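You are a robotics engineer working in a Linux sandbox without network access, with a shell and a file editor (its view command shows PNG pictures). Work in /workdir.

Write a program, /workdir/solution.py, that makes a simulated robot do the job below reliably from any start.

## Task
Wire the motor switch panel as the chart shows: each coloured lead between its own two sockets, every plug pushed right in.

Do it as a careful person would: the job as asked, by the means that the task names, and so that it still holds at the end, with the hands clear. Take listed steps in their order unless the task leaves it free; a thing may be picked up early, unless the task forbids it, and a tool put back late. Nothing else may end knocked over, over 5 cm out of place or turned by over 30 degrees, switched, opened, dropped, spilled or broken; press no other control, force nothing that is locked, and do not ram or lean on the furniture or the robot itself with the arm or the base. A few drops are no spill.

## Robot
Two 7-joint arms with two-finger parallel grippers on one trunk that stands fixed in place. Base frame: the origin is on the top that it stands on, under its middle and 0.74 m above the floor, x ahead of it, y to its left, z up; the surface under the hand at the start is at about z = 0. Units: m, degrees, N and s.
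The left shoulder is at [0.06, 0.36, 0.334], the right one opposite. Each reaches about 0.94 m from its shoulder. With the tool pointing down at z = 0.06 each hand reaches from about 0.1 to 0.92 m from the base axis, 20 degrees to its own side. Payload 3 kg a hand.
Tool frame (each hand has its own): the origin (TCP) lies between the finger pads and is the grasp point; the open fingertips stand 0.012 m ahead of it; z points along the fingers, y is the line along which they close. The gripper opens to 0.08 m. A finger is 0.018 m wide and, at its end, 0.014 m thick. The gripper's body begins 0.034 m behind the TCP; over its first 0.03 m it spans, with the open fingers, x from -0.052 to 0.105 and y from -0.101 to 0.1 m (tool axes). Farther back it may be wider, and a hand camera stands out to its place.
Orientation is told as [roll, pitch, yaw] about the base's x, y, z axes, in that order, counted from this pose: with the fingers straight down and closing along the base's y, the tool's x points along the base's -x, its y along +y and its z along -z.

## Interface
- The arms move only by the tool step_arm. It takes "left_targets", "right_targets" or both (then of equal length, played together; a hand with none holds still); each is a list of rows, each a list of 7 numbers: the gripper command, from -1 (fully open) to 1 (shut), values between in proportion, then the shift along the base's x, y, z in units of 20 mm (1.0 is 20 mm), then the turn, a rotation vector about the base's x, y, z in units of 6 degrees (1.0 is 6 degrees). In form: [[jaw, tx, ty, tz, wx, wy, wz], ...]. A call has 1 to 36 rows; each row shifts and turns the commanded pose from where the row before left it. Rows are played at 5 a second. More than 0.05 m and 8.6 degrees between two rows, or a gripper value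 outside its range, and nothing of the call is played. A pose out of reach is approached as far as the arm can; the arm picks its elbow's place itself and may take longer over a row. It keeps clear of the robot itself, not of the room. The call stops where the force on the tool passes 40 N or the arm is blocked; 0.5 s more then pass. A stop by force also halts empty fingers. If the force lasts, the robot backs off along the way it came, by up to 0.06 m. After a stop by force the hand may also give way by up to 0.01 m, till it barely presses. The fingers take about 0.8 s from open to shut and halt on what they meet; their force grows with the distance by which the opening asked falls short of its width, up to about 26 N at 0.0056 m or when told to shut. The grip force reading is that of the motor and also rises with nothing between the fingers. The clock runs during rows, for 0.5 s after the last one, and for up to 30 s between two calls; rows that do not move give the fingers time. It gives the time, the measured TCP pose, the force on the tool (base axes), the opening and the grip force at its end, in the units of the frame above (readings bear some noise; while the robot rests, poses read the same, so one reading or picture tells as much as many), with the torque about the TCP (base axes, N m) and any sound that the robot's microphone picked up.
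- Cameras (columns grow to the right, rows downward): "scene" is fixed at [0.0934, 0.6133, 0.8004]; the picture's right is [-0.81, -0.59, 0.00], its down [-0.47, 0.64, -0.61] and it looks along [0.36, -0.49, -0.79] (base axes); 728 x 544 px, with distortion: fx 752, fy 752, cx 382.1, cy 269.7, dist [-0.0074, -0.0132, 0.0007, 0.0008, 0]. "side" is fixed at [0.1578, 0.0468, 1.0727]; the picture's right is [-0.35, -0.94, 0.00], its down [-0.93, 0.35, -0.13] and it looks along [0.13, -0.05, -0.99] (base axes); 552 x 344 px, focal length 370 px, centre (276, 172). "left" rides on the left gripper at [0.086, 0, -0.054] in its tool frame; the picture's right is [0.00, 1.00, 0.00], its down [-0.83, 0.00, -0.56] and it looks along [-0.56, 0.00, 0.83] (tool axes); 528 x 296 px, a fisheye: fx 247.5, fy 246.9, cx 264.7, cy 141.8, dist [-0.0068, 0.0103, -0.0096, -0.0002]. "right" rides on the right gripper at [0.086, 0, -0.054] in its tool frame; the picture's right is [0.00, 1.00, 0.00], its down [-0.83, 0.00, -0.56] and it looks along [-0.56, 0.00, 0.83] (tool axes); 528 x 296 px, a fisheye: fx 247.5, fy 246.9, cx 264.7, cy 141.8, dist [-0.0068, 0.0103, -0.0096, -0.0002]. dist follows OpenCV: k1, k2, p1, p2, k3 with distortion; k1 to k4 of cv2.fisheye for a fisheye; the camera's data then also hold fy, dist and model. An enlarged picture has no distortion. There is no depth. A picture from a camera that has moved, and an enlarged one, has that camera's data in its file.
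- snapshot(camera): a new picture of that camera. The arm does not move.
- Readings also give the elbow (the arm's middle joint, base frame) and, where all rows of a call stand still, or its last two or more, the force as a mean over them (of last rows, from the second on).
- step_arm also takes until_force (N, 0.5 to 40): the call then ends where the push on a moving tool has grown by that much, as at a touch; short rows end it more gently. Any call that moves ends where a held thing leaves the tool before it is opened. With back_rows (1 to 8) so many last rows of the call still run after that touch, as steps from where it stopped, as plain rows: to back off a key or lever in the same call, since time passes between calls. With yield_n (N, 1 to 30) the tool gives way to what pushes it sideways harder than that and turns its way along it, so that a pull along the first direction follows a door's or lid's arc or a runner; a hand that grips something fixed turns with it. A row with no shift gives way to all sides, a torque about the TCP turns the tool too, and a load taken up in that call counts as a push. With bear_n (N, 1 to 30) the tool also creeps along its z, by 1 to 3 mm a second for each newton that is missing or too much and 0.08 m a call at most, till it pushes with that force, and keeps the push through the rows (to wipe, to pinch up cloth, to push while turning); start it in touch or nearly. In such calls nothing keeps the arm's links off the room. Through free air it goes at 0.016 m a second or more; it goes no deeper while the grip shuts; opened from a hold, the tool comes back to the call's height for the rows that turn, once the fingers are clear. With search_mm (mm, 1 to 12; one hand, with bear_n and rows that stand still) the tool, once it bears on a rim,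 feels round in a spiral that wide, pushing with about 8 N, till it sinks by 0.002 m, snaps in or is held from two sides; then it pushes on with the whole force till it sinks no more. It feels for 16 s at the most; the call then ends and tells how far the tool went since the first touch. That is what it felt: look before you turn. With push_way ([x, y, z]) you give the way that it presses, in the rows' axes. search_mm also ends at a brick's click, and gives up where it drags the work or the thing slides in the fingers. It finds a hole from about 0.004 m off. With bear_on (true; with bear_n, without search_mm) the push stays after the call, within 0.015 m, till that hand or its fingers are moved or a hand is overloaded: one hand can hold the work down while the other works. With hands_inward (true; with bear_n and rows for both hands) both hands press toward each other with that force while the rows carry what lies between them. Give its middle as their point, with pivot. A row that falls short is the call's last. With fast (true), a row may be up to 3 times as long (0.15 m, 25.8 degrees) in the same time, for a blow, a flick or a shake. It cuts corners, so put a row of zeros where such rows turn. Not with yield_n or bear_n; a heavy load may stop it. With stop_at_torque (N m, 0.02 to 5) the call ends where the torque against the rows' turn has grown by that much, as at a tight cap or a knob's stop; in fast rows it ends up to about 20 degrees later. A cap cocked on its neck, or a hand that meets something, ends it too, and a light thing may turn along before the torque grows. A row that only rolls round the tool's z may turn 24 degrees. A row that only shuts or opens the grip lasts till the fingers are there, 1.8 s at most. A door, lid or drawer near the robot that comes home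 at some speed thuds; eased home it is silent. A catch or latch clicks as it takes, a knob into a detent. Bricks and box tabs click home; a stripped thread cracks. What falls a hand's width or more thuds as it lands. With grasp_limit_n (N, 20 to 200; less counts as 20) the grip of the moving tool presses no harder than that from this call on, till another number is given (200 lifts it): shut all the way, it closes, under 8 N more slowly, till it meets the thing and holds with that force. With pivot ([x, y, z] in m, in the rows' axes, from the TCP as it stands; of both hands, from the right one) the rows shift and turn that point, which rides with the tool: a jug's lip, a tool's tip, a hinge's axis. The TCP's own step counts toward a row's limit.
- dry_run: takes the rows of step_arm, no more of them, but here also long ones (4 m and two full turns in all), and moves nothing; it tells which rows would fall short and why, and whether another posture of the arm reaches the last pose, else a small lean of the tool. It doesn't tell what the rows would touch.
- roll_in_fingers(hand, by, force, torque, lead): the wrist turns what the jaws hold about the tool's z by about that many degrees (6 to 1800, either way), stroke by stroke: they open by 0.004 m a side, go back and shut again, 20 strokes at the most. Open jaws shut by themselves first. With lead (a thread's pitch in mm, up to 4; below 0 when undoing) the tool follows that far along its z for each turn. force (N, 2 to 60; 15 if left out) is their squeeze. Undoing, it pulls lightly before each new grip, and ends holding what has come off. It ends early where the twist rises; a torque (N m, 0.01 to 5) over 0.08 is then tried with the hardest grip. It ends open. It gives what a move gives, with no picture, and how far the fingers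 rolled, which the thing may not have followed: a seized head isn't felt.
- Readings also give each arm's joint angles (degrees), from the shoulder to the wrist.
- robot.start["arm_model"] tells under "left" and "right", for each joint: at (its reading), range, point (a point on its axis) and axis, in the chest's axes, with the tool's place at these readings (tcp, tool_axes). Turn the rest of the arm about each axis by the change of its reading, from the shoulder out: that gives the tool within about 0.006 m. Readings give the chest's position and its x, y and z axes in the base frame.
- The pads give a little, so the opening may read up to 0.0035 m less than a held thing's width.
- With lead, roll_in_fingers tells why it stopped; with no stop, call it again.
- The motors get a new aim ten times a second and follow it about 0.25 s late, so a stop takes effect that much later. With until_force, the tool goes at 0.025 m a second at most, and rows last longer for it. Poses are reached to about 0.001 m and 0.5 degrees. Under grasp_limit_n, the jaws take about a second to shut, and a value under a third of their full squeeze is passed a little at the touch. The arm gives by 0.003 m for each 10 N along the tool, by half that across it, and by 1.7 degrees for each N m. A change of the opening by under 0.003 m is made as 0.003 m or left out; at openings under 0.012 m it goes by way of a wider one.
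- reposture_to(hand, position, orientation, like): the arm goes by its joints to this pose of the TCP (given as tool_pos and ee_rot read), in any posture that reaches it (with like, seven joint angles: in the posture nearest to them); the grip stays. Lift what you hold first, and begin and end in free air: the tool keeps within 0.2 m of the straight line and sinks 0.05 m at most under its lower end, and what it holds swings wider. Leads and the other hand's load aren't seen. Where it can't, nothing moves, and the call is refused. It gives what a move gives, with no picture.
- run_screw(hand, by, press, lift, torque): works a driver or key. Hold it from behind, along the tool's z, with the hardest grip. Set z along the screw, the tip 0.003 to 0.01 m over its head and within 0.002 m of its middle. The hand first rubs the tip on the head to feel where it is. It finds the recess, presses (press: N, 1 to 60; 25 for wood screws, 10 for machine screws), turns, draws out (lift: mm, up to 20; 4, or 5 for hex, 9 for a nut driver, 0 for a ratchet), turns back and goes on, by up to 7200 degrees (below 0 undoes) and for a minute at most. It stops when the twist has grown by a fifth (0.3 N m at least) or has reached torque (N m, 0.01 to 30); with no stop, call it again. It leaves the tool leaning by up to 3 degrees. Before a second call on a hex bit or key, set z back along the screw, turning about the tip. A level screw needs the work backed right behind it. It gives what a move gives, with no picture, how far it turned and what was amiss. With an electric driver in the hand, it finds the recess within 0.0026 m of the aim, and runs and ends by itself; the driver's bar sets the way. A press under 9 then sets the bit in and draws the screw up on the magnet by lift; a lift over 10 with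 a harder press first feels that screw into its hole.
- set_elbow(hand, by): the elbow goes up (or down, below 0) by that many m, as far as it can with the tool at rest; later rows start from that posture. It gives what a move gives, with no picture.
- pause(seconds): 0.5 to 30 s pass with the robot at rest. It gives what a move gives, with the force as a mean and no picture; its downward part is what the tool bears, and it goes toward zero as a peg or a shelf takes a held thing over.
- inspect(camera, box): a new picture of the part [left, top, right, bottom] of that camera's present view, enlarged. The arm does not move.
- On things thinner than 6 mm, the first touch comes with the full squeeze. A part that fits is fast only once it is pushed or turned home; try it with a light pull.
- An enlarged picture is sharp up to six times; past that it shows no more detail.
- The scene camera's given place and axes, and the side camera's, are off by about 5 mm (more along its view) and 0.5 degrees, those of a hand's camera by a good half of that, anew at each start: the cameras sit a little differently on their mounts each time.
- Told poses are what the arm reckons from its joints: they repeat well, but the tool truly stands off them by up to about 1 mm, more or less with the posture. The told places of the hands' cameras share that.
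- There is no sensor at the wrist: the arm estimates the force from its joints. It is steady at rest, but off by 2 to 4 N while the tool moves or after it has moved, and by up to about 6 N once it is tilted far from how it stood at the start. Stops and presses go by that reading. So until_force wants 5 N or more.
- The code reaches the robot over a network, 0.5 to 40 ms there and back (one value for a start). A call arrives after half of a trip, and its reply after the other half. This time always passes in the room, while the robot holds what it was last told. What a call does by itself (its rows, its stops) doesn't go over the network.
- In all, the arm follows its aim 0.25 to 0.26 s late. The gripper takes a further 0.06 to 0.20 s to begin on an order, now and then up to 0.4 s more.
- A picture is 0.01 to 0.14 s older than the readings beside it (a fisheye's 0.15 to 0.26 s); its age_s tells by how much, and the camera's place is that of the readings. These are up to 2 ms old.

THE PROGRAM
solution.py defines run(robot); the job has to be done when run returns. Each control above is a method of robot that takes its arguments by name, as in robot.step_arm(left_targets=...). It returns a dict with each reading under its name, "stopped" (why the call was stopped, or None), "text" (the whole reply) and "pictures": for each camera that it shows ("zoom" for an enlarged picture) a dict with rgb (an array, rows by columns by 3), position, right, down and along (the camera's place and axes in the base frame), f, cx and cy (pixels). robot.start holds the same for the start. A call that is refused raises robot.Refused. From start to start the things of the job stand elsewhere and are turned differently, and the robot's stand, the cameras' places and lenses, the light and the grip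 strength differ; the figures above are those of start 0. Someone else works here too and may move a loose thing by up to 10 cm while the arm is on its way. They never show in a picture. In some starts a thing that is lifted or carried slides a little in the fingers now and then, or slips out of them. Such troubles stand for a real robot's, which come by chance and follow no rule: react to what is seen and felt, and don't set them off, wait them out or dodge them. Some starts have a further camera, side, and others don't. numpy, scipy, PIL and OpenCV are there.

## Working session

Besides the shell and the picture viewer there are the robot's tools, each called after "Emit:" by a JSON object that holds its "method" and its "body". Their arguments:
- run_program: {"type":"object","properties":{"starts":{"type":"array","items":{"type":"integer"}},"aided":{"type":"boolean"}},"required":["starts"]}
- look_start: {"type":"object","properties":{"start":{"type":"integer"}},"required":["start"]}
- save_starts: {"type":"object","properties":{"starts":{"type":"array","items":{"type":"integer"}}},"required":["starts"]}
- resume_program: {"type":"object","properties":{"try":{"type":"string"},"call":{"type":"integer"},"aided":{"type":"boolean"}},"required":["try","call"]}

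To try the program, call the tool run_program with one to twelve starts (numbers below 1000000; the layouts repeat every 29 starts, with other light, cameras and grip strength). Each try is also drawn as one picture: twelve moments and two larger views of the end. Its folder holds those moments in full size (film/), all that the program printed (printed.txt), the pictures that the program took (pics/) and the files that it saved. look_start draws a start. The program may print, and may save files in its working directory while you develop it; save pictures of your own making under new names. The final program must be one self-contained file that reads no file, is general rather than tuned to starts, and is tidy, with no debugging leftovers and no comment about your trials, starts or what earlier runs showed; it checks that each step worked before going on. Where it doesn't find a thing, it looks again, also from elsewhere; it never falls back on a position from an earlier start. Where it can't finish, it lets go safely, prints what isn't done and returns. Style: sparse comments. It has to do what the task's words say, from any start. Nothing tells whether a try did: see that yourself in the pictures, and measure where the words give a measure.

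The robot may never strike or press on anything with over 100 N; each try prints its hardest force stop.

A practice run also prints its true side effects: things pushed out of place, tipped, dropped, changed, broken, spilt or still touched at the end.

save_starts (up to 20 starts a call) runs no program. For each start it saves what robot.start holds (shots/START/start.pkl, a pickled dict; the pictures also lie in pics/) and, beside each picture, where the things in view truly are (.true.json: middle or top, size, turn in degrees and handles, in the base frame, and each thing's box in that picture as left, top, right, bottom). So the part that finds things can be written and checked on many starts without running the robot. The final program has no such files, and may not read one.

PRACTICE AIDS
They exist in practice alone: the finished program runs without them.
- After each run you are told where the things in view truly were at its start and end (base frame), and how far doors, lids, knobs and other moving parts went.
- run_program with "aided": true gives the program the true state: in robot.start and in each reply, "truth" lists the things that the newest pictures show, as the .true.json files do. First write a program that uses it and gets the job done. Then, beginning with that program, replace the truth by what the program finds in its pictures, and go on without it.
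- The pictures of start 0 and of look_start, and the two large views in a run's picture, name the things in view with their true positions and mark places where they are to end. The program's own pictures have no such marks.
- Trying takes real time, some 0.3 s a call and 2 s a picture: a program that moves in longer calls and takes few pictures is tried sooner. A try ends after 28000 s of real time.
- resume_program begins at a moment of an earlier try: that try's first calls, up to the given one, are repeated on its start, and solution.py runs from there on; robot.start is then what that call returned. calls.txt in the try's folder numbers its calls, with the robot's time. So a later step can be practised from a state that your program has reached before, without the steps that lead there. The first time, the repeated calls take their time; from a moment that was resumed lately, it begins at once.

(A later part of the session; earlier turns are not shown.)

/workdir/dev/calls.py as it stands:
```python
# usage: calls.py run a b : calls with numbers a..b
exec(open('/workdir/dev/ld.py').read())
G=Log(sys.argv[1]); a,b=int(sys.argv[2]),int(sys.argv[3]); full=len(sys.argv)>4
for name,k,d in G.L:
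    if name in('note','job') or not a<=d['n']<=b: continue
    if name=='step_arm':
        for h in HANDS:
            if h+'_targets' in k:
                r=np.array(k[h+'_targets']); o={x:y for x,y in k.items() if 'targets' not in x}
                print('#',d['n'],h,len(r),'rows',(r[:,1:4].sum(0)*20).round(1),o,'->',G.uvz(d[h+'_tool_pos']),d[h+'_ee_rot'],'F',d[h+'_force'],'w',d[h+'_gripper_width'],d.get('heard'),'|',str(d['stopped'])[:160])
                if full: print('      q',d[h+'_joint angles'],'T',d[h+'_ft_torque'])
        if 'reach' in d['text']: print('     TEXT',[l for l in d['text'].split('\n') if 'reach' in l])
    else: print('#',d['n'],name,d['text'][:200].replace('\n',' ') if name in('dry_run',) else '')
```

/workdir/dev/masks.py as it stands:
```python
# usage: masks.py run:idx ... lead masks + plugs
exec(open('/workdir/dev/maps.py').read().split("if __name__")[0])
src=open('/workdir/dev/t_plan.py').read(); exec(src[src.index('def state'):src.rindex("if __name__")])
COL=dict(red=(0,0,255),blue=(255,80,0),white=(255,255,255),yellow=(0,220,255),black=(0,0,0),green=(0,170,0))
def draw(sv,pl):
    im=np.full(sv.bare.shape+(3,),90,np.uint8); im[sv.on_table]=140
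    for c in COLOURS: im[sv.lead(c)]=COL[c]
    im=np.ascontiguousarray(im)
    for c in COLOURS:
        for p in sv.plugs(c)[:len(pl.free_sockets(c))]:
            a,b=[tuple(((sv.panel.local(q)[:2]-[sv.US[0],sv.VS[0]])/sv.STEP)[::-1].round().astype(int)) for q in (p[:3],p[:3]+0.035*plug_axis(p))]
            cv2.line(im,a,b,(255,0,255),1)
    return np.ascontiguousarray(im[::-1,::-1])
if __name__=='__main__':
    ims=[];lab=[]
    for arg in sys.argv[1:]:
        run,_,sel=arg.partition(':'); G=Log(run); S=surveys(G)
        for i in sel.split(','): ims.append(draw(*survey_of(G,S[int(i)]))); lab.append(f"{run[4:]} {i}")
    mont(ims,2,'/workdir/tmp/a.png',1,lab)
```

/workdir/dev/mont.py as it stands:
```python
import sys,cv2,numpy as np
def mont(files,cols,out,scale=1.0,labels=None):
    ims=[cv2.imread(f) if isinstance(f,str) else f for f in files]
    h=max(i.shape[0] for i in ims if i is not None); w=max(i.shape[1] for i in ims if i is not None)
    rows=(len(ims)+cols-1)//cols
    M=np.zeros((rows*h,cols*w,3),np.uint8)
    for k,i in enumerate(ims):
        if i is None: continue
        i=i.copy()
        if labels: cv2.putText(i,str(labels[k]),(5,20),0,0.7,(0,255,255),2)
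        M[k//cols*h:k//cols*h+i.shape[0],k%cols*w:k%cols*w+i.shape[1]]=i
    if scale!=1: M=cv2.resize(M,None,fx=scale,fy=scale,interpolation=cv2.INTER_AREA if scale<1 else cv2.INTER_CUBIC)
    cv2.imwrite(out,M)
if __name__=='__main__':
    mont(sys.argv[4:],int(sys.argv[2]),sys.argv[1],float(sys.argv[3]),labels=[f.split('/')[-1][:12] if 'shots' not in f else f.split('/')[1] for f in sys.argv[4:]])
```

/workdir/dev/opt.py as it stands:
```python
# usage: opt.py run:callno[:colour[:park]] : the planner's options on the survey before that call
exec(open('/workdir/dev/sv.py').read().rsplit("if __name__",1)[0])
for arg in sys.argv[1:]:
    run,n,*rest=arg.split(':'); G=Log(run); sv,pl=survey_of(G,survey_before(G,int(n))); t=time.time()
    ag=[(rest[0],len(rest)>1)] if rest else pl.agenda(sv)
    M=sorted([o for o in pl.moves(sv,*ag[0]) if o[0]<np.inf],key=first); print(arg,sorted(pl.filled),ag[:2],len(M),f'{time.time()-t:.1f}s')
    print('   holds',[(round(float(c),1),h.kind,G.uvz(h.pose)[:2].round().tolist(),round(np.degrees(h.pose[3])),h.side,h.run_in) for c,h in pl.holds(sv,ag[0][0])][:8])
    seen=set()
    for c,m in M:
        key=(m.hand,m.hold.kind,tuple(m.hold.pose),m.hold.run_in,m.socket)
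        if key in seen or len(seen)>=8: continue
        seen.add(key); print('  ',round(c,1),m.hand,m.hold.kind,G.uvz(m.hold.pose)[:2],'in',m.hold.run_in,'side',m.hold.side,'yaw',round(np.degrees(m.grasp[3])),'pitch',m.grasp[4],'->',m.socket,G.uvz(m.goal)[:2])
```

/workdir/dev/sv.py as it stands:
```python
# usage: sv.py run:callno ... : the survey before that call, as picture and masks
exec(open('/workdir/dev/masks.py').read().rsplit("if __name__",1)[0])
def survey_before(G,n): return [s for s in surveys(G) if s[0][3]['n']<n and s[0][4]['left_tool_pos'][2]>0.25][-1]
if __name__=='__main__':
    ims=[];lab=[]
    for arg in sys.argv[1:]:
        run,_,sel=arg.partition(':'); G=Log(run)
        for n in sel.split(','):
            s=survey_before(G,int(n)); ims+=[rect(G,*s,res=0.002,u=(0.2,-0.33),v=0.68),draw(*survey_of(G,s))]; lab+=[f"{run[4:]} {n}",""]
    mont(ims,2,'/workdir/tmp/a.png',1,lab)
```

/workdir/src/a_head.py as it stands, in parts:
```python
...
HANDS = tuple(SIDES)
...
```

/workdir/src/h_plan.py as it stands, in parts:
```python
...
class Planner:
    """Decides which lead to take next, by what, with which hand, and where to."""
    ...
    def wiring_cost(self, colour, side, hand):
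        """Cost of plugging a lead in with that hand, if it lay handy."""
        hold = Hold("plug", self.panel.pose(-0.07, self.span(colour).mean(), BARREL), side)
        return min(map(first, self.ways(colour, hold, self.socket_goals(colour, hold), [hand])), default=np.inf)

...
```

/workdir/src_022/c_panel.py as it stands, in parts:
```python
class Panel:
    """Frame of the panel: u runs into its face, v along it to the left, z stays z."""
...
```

```bash
cd /workdir; python3 dev/calls.py 023_start31 307 320 q | cut -c1-230 | grep -v snapshot;  python3 dev/calls.py 023_start31 353 378 q | cut -c1-230 | grep -v snapshot
```

```text
# 307 left 14 rows [-39.8 530.8  35. ] {} -> [-109.   780.8  333.6] [-0.1, 0.3, 0.0] F [-0.9, 0.2, -0.5] w 0.0201 None | None
      q [15.8, -51.2, -53.2, 144.3, -40.0, 76.6, -13.0] T [-0.07, -0.21, -0.09]
# 307 right 14 rows [   2.6  167.6 -195. ] {} -> [-66.3 -82.7 104.2] [0.4, 3.1, 7.6] F [-0.5, 0.8, -0.1] w 0.0204 None | None
      q [27.1, -4.3, -2.9, 166.5, 2.9, 20.7, 13.9] T [-0.14, -0.21, -0.2]
# 309 dry_run every row is in reach
# 310 right 2 rows [-10.8  -7.2 -42. ] {} -> [-76.7 -90.7  61.7] [0.5, 6.2, 6.3] F [-0.5, 1.3, 0.4] w 0.0265 None | None
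      q [27.4, 4.9, -2.5, 165.7, 10.1, 15.3, 8.7] T [-0.14, -0.25, -0.08]
# 311 right 11 rows [ -1.9   1.  -46.8] {'until_force': 10} -> [-78.7 -89.3  16. ] [0.5, -14.0, 6.3] F [-1.3, 0.1, 2.0] w 0.0265 None | None
      q [31.3, 24.2, -1.4, 170.8, 9.7, -28.3, 14.7] T [-0.22, -0.24, -0.19]
# 312 right 5 rows [18.3  8.1  1. ] {'until_force': 10} -> [-60.7 -81.5  16.7] [0.4, -13.9, 6.4] F [-1.7, 1.1, 0.1] w 0.0265 None | None
      q [31.7, 23.9, -2.0, 167.9, 10.2, -25.1, 13.8] T [-0.09, -0.42, -0.18]
# 313 right 1 rows [0. 0. 0.] {} -> [-60.7 -81.4  16.9] [0.5, -13.9, 6.4] F [-1.7, 2.3, -0.1] w 0.0099 None | None
      q [31.7, 23.8, -2.0, 168.0, 10.2, -25.1, 13.8] T [-0.11, -0.42, -0.21]
# 314 right 19 rows [  14.5 -180.5   28.2] {} -> [ -67.6 -233.8   80.6] [0.6, 9.1, -0.2] F [-1.3, 0.3, 0.0] w 0.0099 None | stopped in row 16 (right hand): the arm was blocked; the commanded pose is now the measured one
      q [22.8, -1.5, -26.2, 167.5, -1.5, 23.0, -1.6] T [-0.07, -0.21, -0.11]
# 315 dry_run every row is in reach
# 316 right 5 rows [-42.4   0.1 -30.6] {} -> [-105.3 -233.8   53.8] [-0.2, 20.3, -0.3] F [-1.5, 1.2, 3.8] w 0.0099 None | None
      q [23.3, 4.8, -24.7, 165.8, 2.7, 30.1, -4.0] T [-0.13, -0.3, 0.06]
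# 317 right 7 rows [  0.   0. -32.] {'until_force': 6} -> [-105.4 -233.7   53.8] [-0.2, 20.3, -0.2] F [-0.2, 1.2, 1.7] w 0.0099 None | stopped in row 2 (right hand): the force on the tool changed by as much as was asked; the comma
      q [23.3, 4.8, -24.7, 165.9, 2.7, 30.1, -4.0] T [-0.09, -0.35, -0.05]
# 318 right 1 rows [0. 0. 3.] {} -> [-105.6 -233.3   56.3] [0.3, 20.1, -0.1] F [-0.5, 0.4, 0.7] w 0.0099 None | None
      q [23.1, 4.1, -24.7, 166.1, 2.8, 30.4, -4.4] T [-0.04, -0.37, -0.18]
# 319 right 1 rows [0. 0. 0.] {} -> [-105.6 -233.3   56.7] [0.3, 20.2, -0.1] F [-0.5, 0.0, 0.6] w 0.0197 None | None
      q [23.1, 4.0, -24.8, 166.1, 2.7, 30.5, -4.3] T [-0.05, -0.37, -0.09]
# 320 right 2 rows [ 0.  0. 35.] {} -> [-106.1 -233.5   92. ] [0.3, 20.1, -0.1] F [-0.9, 0.1, 0.9] w 0.0197 None | None
      q [21.7, -5.7, -26.0, 167.0, -5.5, 38.3, 1.4] T [-0.04, -0.35, -0.21]
# 353 right 3 rows [ 20.6   5.3 -42. ] {} -> [ -81.  -116.8   63.4] [0.1, 8.8, 12.0] F [-0.6, -0.2, 0.3] w 0.0197 None | None
      q [29.2, 3.4, -8.8, 166.4, 5.9, 18.9, 2.6] T [-0.33, -0.27, -0.21]
# 354 right 10 rows [  0.7  -0.  -48.4] {'until_force': 10} -> [ -80.1 -116.6   14.8] [0.2, -14.4, 12.0] F [0.1, 0.1, -0.5] w 0.0197 None | None
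      q [10.8, 26.1, 13.1, 172.1, 14.9, -32.7, -3.8] T [-0.03, -0.16, 0.15]
# 355 right 4 rows [-11.7  -2.5   1. ] {'until_force': 10} -> [ -89.3 -118.2   16.1] [-0.2, -14.0, 12.0] F [0.0, 1.2, -0.9] w 0.0197 None | None
      q [17.7, 25.1, 6.3, 173.7, 10.3, -32.9, 1.8] T [-0.09, -0.18, 0.01]
# 356 right 1 rows [0. 0. 0.] {} -> [ -89.3 -118.3   16.1] [0.0, -13.6, 11.9] F [-0.3, 1.9, -0.4] w 0.0099 None | None
      q [17.2, 24.8, 6.4, 173.7, 9.7, -32.1, 1.9] T [-0.2, -0.16, -0.04]
# 357 right 19 rows [  43.7 -141.7   29.9] {} -> [ -67.4 -205.6   81. ] [1.0, 10.2, 1.8] F [4.1, 14.2, -4.8] w 0.0099 None | stopped in row 13 (right hand): the force on the tool passed its limit at 63 N (the readings are from aft
      q [26.8, -1.3, -24.7, 166.7, 1.3, 24.7, -0.8] T [-0.14, -0.05, -0.11]
# 358 dry_run every row is in reach
# 359 right 5 rows [-42.6   0.1 -31. ] {} -> [-105.5 -202.9   52. ] [-0.2, 18.5, -0.3] F [9.3, 13.7, 1.7] w 0.0099 None | None
      q [27.2, 4.6, -22.3, 166.9, 6.8, 27.4, -1.6] T [0.01, -0.49, 0.07]
# 360 right 7 rows [  0.   0. -32.] {'until_force': 6} -> [-101.8 -201.2   29.9] [0.0, 18.1, 0.2] F [3.6, 6.4, 2.8] w 0.0099 None | stopped in row 7 (right hand): the force on the tool changed by as much as was asked; the commande
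      q [25.7, 10.9, -18.3, 165.2, 14.3, 23.1, -7.1] T [0.02, -0.51, -0.25]
# 361 right 1 rows [0. 0. 3.] {} -> [-101.9 -201.7   32.9] [0.0, 18.1, 0.1] F [3.2, 6.0, 2.4] w 0.0099 None | None
      q [25.9, 10.1, -18.8, 165.5, 13.5, 23.6, -6.5] T [0.03, -0.48, -0.31]
# 362 right 1 rows [0. 0. 0.] {} -> [-101.4 -201.6   32.9] [0.1, 17.9, 0.2] F [-0.2, 1.9, 1.2] w 0.0201 None | None
      q [25.8, 10.1, -18.7, 165.5, 13.6, 23.4, -6.7] T [-0.14, -0.58, -0.31]
# 363 right 2 rows [ 0.  0. 35.] {} -> [-104.5 -203.    66.8] [-0.1, 18.2, -0.1] F [0.3, 2.2, 0.7] w 0.0201 None | None
      q [26.9, 0.5, -23.4, 167.5, 2.4, 30.2, 1.3] T [-0.21, -0.15, -0.1]
# 364 left 12 rows [ 110.  -420.9  -35. ] {} -> [  2.8 359.2 298.9] [0.0, 24.2, -0.2] F [-0.1, -2.0, -0.2] w 0.0201 None | None
      q [71.1, -15.3, -51.1, 131.9, -2.6, 80.4, 24.2] T [0.05, 0.06, -0.02]
# 364 right 12 rows [ 101.4 -159.   232.1] {} -> [  -2.6 -361.5  298.8] [-0.1, 24.2, -0.2] F [-0.8, 0.9, -0.2] w 0.0201 None | None
      q [15.7, -12.3, -32.0, 132.8, -12.5, 81.8, -9.7] T [-0.13, -0.31, -0.23]
# 367 reposture_to 
# 368 dry_run every row is in reach
# 369 left 16 rows [ -89.7 -505.7 -194.6] {} -> [ -89.1 -145.6  105.3] [0.1, 0.2, 2.2] F [0.6, -1.6, -0.8] w 0.0201 None | None
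      q [48.9, 45.6, 21.7, 88.3, -19.9, 50.1, 79.7] T [0.08, 0.03, 0.01]
# 369 right 16 rows [-108.3 -139.1   35. ] {} -> [-110.9 -500.1  334.2] [-0.2, 0.2, -0.3] F [-1.4, -0.1, 1.1] w 0.0201 None | None
      q [0.3, -40.7, -42.5, 146.3, -28.5, 68.8, -23.1] T [-0.07, -0.01, -0.23]
# 371 dry_run every row is in reach
# 372 left 3 rows [ 13.    1.7 -43.8] {} -> [ -75.9 -143.6   61.7] [0.2, 0.2, 4.0] F [0.8, -2.2, 0.3] w 0.0201 None | None
      q [49.6, 50.6, 19.6, 86.1, -20.5, 47.2, 80.7] T [0.16, 0.02, 0.12]
# 373 left 11 rows [  0.3  -0.6 -48.5] {'until_force': 10} -> [ -74.5 -144.3   15. ] [0.1, 0.1, 4.1] F [1.4, 0.0, 5.3] w 0.0201 None | None
      q [49.9, 56.3, 19.2, 83.5, -22.9, 44.2, 81.8] T [0.01, 0.16, 0.11]
# 374 left 1 rows [0. 0. 0.] {} -> [ -73.8 -152.5   38.8] [-0.2, -0.7, 4.7] F [0.8, 4.7, -13.5] w 0.015 None | stopped in row 1 (left hand): the force on the tool passed its limit at 235 N (the readings are from after the stop); t
      q [50.5, 54.3, 19.2, 82.9, -22.6, 46.0, 82.6] T [-0.45, 0.18, -0.33]
# 375 left 1 rows [0. 0. 0.] {} -> [ -72.3 -154.2   45. ] [-0.5, -1.0, 4.7] F [-0.4, -3.3, -1.0] w 0.0197 None | None
      q [50.7, 53.8, 18.9, 82.9, -22.3, 46.1, 82.5] T [0.31, -0.14, -0.05]
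# 376 left 2 rows [ 0.  0. 35.] {} -> [ -69.2 -162.7  108.4] [-2.1, -2.3, 4.8] F [-0.1, -1.9, -0.9] w 0.0197 None | None
      q [50.4, 47.8, 19.8, 83.8, -21.1, 49.2, 82.2] T [0.1, -0.12, 0.02]
# 377 left 13 rows [104.6 322.3 126.2] {} -> [ -57.1 -147.   162.5] [-0.2, -2.6, 5.8] F [7.2, -2.2, -2.6] w 0.0201 pop | stopped in row 5 (left hand): the force on the tool passed its limit at 44 N (the readings are from after the
      q [49.3, 42.1, 20.0, 84.6, -19.1, 55.5, 80.9] T [-0.03, 0.39, 0.0]
# 377 right 13 rows [ 138.8  329.  -135. ] {} -> [ -62.8 -390.2  289.7] [-0.3, 8.2, -0.3] F [-0.8, 0.7, -0.3] w 0.0201 pop | stopped in row 5 (left hand): the force on the tool passed its limit at 44 N (the readings are from after
      q [6.2, -33.1, -32.3, 151.3, -21.9, 67.2, -9.9] T [-0.23, -0.38, 0.02]
# 378 left 4 rows [-12.9   0.  137.5] {} -> [ -76.5 -148.4  298.1] [-0.6, 17.9, 5.1] F [0.2, -1.0, 0.2] w 0.0197 None | None
      q [41.9, 39.7, 29.1, 70.5, -1.0, 79.0, 71.4] T [-0.07, 0.05, -0.14]
```

```bash
cd /workdir; python3 dev/sv.py 023_start31:30,130,271,286,307,336,370
```

```text
(no output)
```

View /workdir/tmp/a.png

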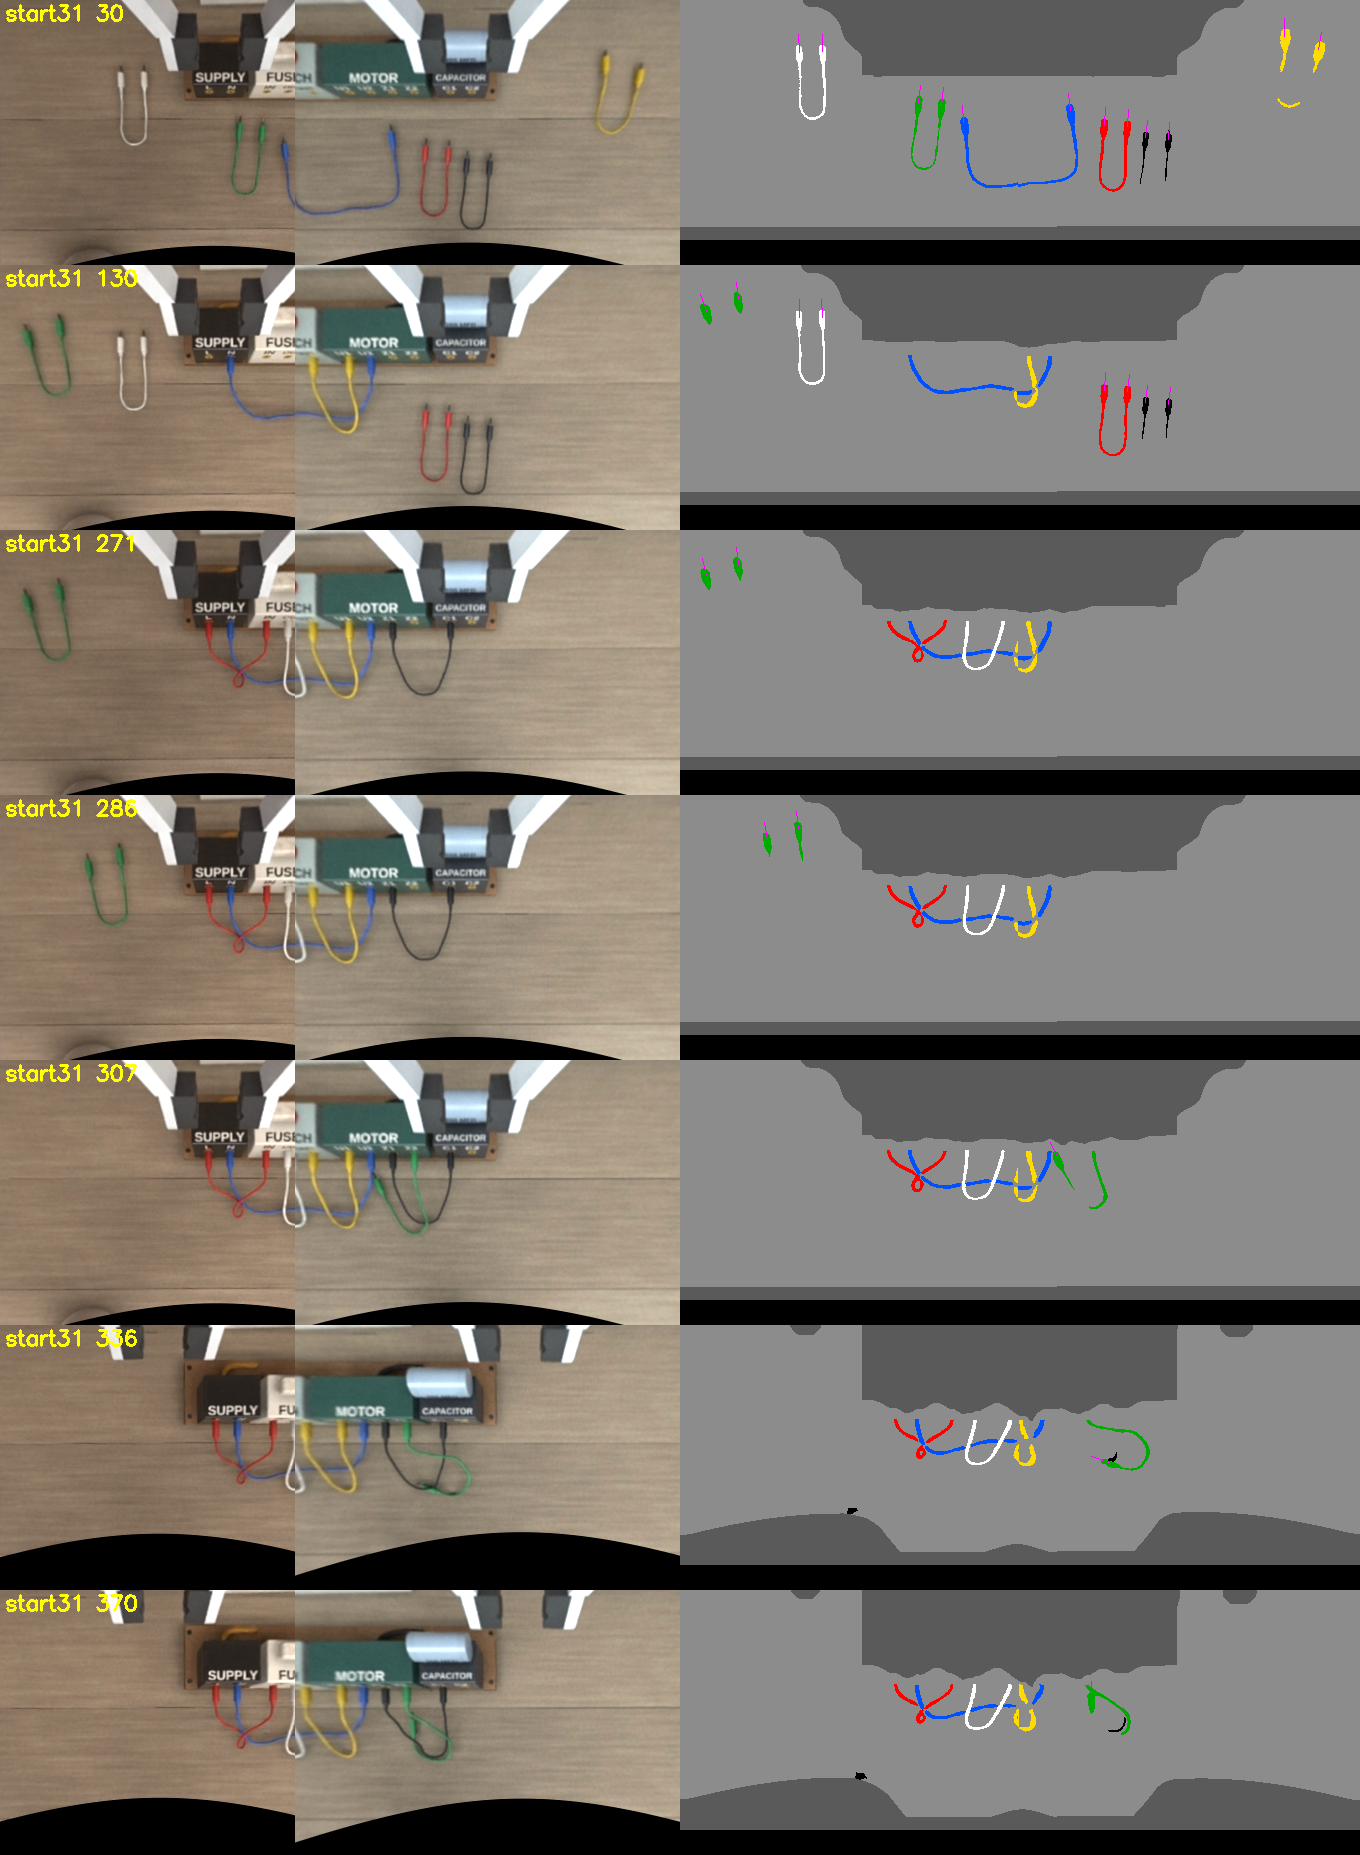

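```bash
cd /workdir; cat > dev/t_cost.py <<'E'
exec(open('/workdir/dev/ld.py').read())
import json
P={}
for s in range(29):
    T=[]
    for f in glob.glob(f'/workdir/shots/{s}/pics/*.true.json'):
        j=json.load(open(f)); T+= j if isinstance(j,list) else j.get('things',[])
    if s==0: print({t['name'] for t in T})
    t=[t for t in T if 'panel' in t['name'] or 'board' in t['name']]
    if t: P.setdefault(tuple(np.round((t[0].get('centre') or t[0].get('middle') or t[0].get('top'))[:2],3)),[]).append(s)
print(P)
W=dict(red=[0,2],blue=[1,7],white=[3,4],yellow=[5,6],black=[8,10],green=[9,11])
for x in (0.38,0.43):
  for y in (-0.141,-0.091,-0.041,0.009,0.059,0.109):
    pl=Planner(Panel(x,y,0),W); out=[]
    for c in pl.order:
        if c!='blue': out.append(c[:3]+' '+'/'.join(f"{min(pl.wiring_cost(c,s,h),99):4.1f}" for h in HANDS for s in (1,-1)))
        for s in W[c]: pl.filled[s]=c
    print(x,y,' | '.join(out))
E
python3 dev/t_cost.py; python3 dev/opt.py 023_start31:30:green:1 023_start31:129 023_start31:271 023_start31:286 | cut -c1-200
```

```text
{'white link lead', 'black plug', 'red plug', 'green plug', 'yellow plug', 'red link lead', 'green link lead', 'blue link lead', 'blue plug', 'black link lead', 'yellow link lead'}
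{}
0.38 -0.141 yel  0.2/13.9/ 2.4/16.1 | whi  0.2/14.0/ 1.2/14.8 | bla 22.0/ 0.6/26.5/ 5.0 | red  3.3/20.1/ 1.7/18.5 | gre 99.0/99.0/99.0/99.0
0.38 -0.091 yel  0.1/13.9/ 2.0/15.5 | whi  0.6/14.4/ 0.7/14.4 | bla  2.5/ 0.3/25.6/ 4.1 | red  3.7/20.4/ 1.7/18.5 | gre 24.1/24.0/99.0/99.0
0.38 -0.041 yel  0.2/14.0/ 1.2/14.8 | whi  1.0/14.8/ 0.3/14.0 | bla  1.1/ 0.2/24.5/ 3.0 | red  4.8/21.6/ 1.7/18.5 | gre 22.1/ 3.6/99.0/99.0
0.38 0.009 yel  0.6/14.4/ 0.7/14.4 | whi  1.6/15.7/ 0.2/13.8 | bla  1.0/ 0.2/24.0/ 2.5 | red  6.4/23.2/ 2.3/18.6 | gre 21.1/ 2.6/99.0/99.0
0.38 0.059 yel  1.0/14.8/ 0.3/14.0 | whi  2.2/16.0/ 0.1/13.9 | bla  1.2/ 0.2/ 4.9/ 2.0 | red 99.0/99.0/ 3.0/19.1 | gre 21.0/ 2.5/26.8/ 8.3
0.38 0.109 yel  1.6/15.8/ 0.2/13.8 | whi  3.6/17.4/ 0.2/13.9 | bla  1.7/ 0.3/ 3.5/ 1.1 | red 99.0/99.0/20.8/20.8 | gre 21.3/ 2.8/24.4/ 5.9
0.43 -0.141 yel  0.2/13.9/ 1.8/15.4 | whi  0.1/13.9/ 0.8/14.4 | bla  3.3/ 1.3/24.3/ 2.8 | red  2.4/19.2/ 1.6/18.4 | gre 23.9/22.4/99.0/99.0
0.43 -0.091 yel  0.1/13.8/ 1.2/14.8 | whi  0.3/14.1/ 0.4/14.0 | bla  1.3/ 0.3/ 7.2/ 2.6 | red  3.1/20.0/ 1.7/18.5 | gre 22.5/21.1/99.0/99.0
0.43 -0.041 yel  0.1/13.9/ 0.8/14.4 | whi  0.7/14.5/ 0.2/13.8 | bla  1.1/ 0.2/ 5.8/ 2.0 | red  3.5/20.3/ 1.8/18.5 | gre 21.1/ 3.8/26.9/ 8.4
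0.43 0.009 yel  0.3/14.1/ 0.4/14.1 | whi  1.0/14.9/ 0.1/13.8 | bla  1.0/ 0.2/ 4.4/ 1.9 | red  3.9/20.6/ 2.9/18.6 | gre 21.1/ 2.6/25.5/ 7.0
0.43 0.059 yel  0.7/14.4/ 0.2/13.8 | whi  1.5/15.7/ 0.1/13.9 | bla  1.1/ 0.1/ 3.8/ 1.1 | red  4.3/21.1/ 4.2/19.7 | gre 21.0/ 2.5/24.2/ 5.7
0.43 0.109 yel  1.0/14.8/ 0.1/13.8 | whi  2.2/15.9/ 0.2/13.9 | bla  1.5/ 0.2/ 3.3/ 0.8 | red  4.9/21.6/21.4/22.1 | gre 21.2/ 2.7/23.7/ 5.3
023_start31:30:green:1 [] [('green', True)] 343 2.0s
   holds [(0.0, 'plug', [-56.0, 202.0], -7, -1, 0.0), (3.0, 'plug', [-56.0, 202.0], -7, -1, 0.02), (3.0, 'plug', [-56.0, 202.0], -7, -1, -0.012), (0.0, 'plug', [-61.0, 156.0], -7, 1, 0.0), (3.0, 'plug
   13.2 left plug [-61. 156.] in 0.0 side 1 yaw -7 pitch 0.0 -> None [ 71. 560.]
   13.4 left plug [-56.3 201.6] in 0.0 side -1 yaw -7 pitch 0.0 -> None [ 71. 590.]
   13.7 right plug [-56.3 201.6] in 0.0 side -1 yaw -7 pitch 0.0 -> None [  11. -410.]
   14.3 right plug [-61. 156.] in 0.0 side 1 yaw -7 pitch 0.0 -> None [  11. -470.]
   16.3 left plug [-61. 156.] in 0.02 side 1 yaw -7 pitch 0.0 -> None [ 71. 530.]
   16.5 left plug [-56.3 201.6] in 0.02 side -1 yaw -7 pitch 0.0 -> None [ 71. 590.]
   16.7 right plug [-56.3 201.6] in 0.02 side -1 yaw -7 pitch 0.0 -> None [  11. -410.]
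   16.7 left plug [-61. 156.] in -0.012 side 1 yaw -1 pitch 0.0 -> None [ 71. 560.]
023_start31:129 [1, 5, 6, 7] [('white', False), ('red', False)] 485 3.4s
   holds [(0.0, 'plug', [44.0, 440.0], 1, -1, 0.0), (3.0, 'plug', [44.0, 440.0], 1, -1, 0.02), (3.0, 'plug', [44.0, 440.0], 1, -1, -0.012), (0.0, 'plug', [45.0, 394.0], 3, 1, 0.0), (3.0, 'plug', [45.0
   9.9 left plug [ 44.3 440. ] in 0.0 side -1 yaw 1 pitch 0.0 -> None [ 71. 500.]
   10.1 right plug [ 44.3 440. ] in 0.0 side -1 yaw 1 pitch 0.0 -> None [-109.  470.]
   12.9 left plug [ 44.3 440. ] in -0.012 side -1 yaw 1 pitch 0.0 -> None [ 71. 500.]
   13.1 right plug [ 44.3 440. ] in 0.02 side -1 yaw 1 pitch 0.0 -> None [-109.  470.]
   13.1 left plug [ 44.3 440. ] in 0.02 side -1 yaw 1 pitch 0.0 -> None [ 71. 500.]
   13.1 right plug [ 44.3 440. ] in -0.012 side -1 yaw 1 pitch -0.13 -> None [-110.1  470. ]
   14.6 left plug [ 44.3 440. ] in 0.0 side -1 yaw 1 pitch 0.0 -> 3 [-45. 121.]
   15.8 right plug [ 44.3 440. ] in 0.0 side -1 yaw 1 pitch 0.0 -> 3 [-45. 121.]
023_start31:271 [0, 1, 2, 3, 4, 5, 6, 7, 8, 10] [('green', False)] 210 2.0s
   holds [(0.0, 'plug', [80.0, 562.0], 8, 1, 0.0), (3.0, 'plug', [80.0, 562.0], 8, 1, 0.02), (3.0, 'plug', [80.0, 562.0], 8, 1, -0.012), (0.0, 'plug', [57.0, 626.0], 15, -1, 0.0), (3.0, 'plug', [57.0,
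   18.0 left plug [ 79.7 561.6] in 0.0 side 1 yaw 8 pitch 0.0 -> None [ 71. 440.]
   18.3 left plug [ 57.4 625.6] in 0.0 side -1 yaw 15 pitch 0.0 -> None [ 71. 500.]
   21.0 left plug [ 79.7 561.6] in -0.012 side 1 yaw 8 pitch 0.0 -> None [ 71. 440.]
   21.1 left plug [ 79.7 561.6] in 0.02 side 1 yaw 8 pitch 0.0 -> None [ 71. 440.]
   21.3 left plug [ 57.4 625.6] in -0.012 side -1 yaw 15 pitch 0.0 -> None [ 71. 500.]
   21.5 left plug [ 57.4 625.6] in 0.02 side -1 yaw 15 pitch 0.0 -> None [ 71. 500.]
   24.5 left plug [ 57.4 625.6] in 0.0 side -1 yaw 15 pitch -0.25 -> 9 [ -47.3 -159. ]
   25.0 left plug [ 79.7 561.6] in 0.0 side 1 yaw 8 pitch -0.25 -> 9 [ -47.3 -159. ]
023_start31:286 [0, 1, 2, 3, 4, 5, 6, 7, 8, 10] [('green', False)] 237 2.1s
   holds [(0.0, 'plug', [81.0, 441.0], 8, 1, 0.0), (3.0, 'plug', [81.0, 441.0], 8, 1, 0.02), (3.0, 'plug', [81.0, 441.0], 8, 1, -0.012), (0.0, 'plug', [59.0, 504.0], 9, -1, 0.0), (3.0, 'plug', [59.0, 
   18.0 left plug [ 80.7 441.3] in 0.0 side 1 yaw 8 pitch 0.0 -> None [ 71. 560.]
   18.1 left plug [ 59.  503.6] in 0.0 side -1 yaw 9 pitch 0.0 -> None [ 71. 620.]
   19.6 right plug [ 80.7 441.3] in 0.0 side 1 yaw 8 pitch -0.25 -> None [-111.3  440. ]
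   21.0 left plug [ 80.7 441.3] in -0.012 side 1 yaw 8 pitch 0.0 -> None [ 71. 560.]
   21.1 left plug [ 80.7 441.3] in 0.02 side 1 yaw 8 pitch 0.0 -> None [ 71. 560.]
   21.1 left plug [ 59.  503.6] in -0.012 side -1 yaw 9 pitch 0.0 -> None [ 71. 620.]
   21.3 left plug [ 59.  503.6] in 0.02 side -1 yaw 9 pitch 0.0 -> None [ 71. 620.]
   22.6 right plug [ 80.7 441.3] in 0.02 side 1 yaw 8 pitch -0.25 -> None [-111.3  440. ]
```

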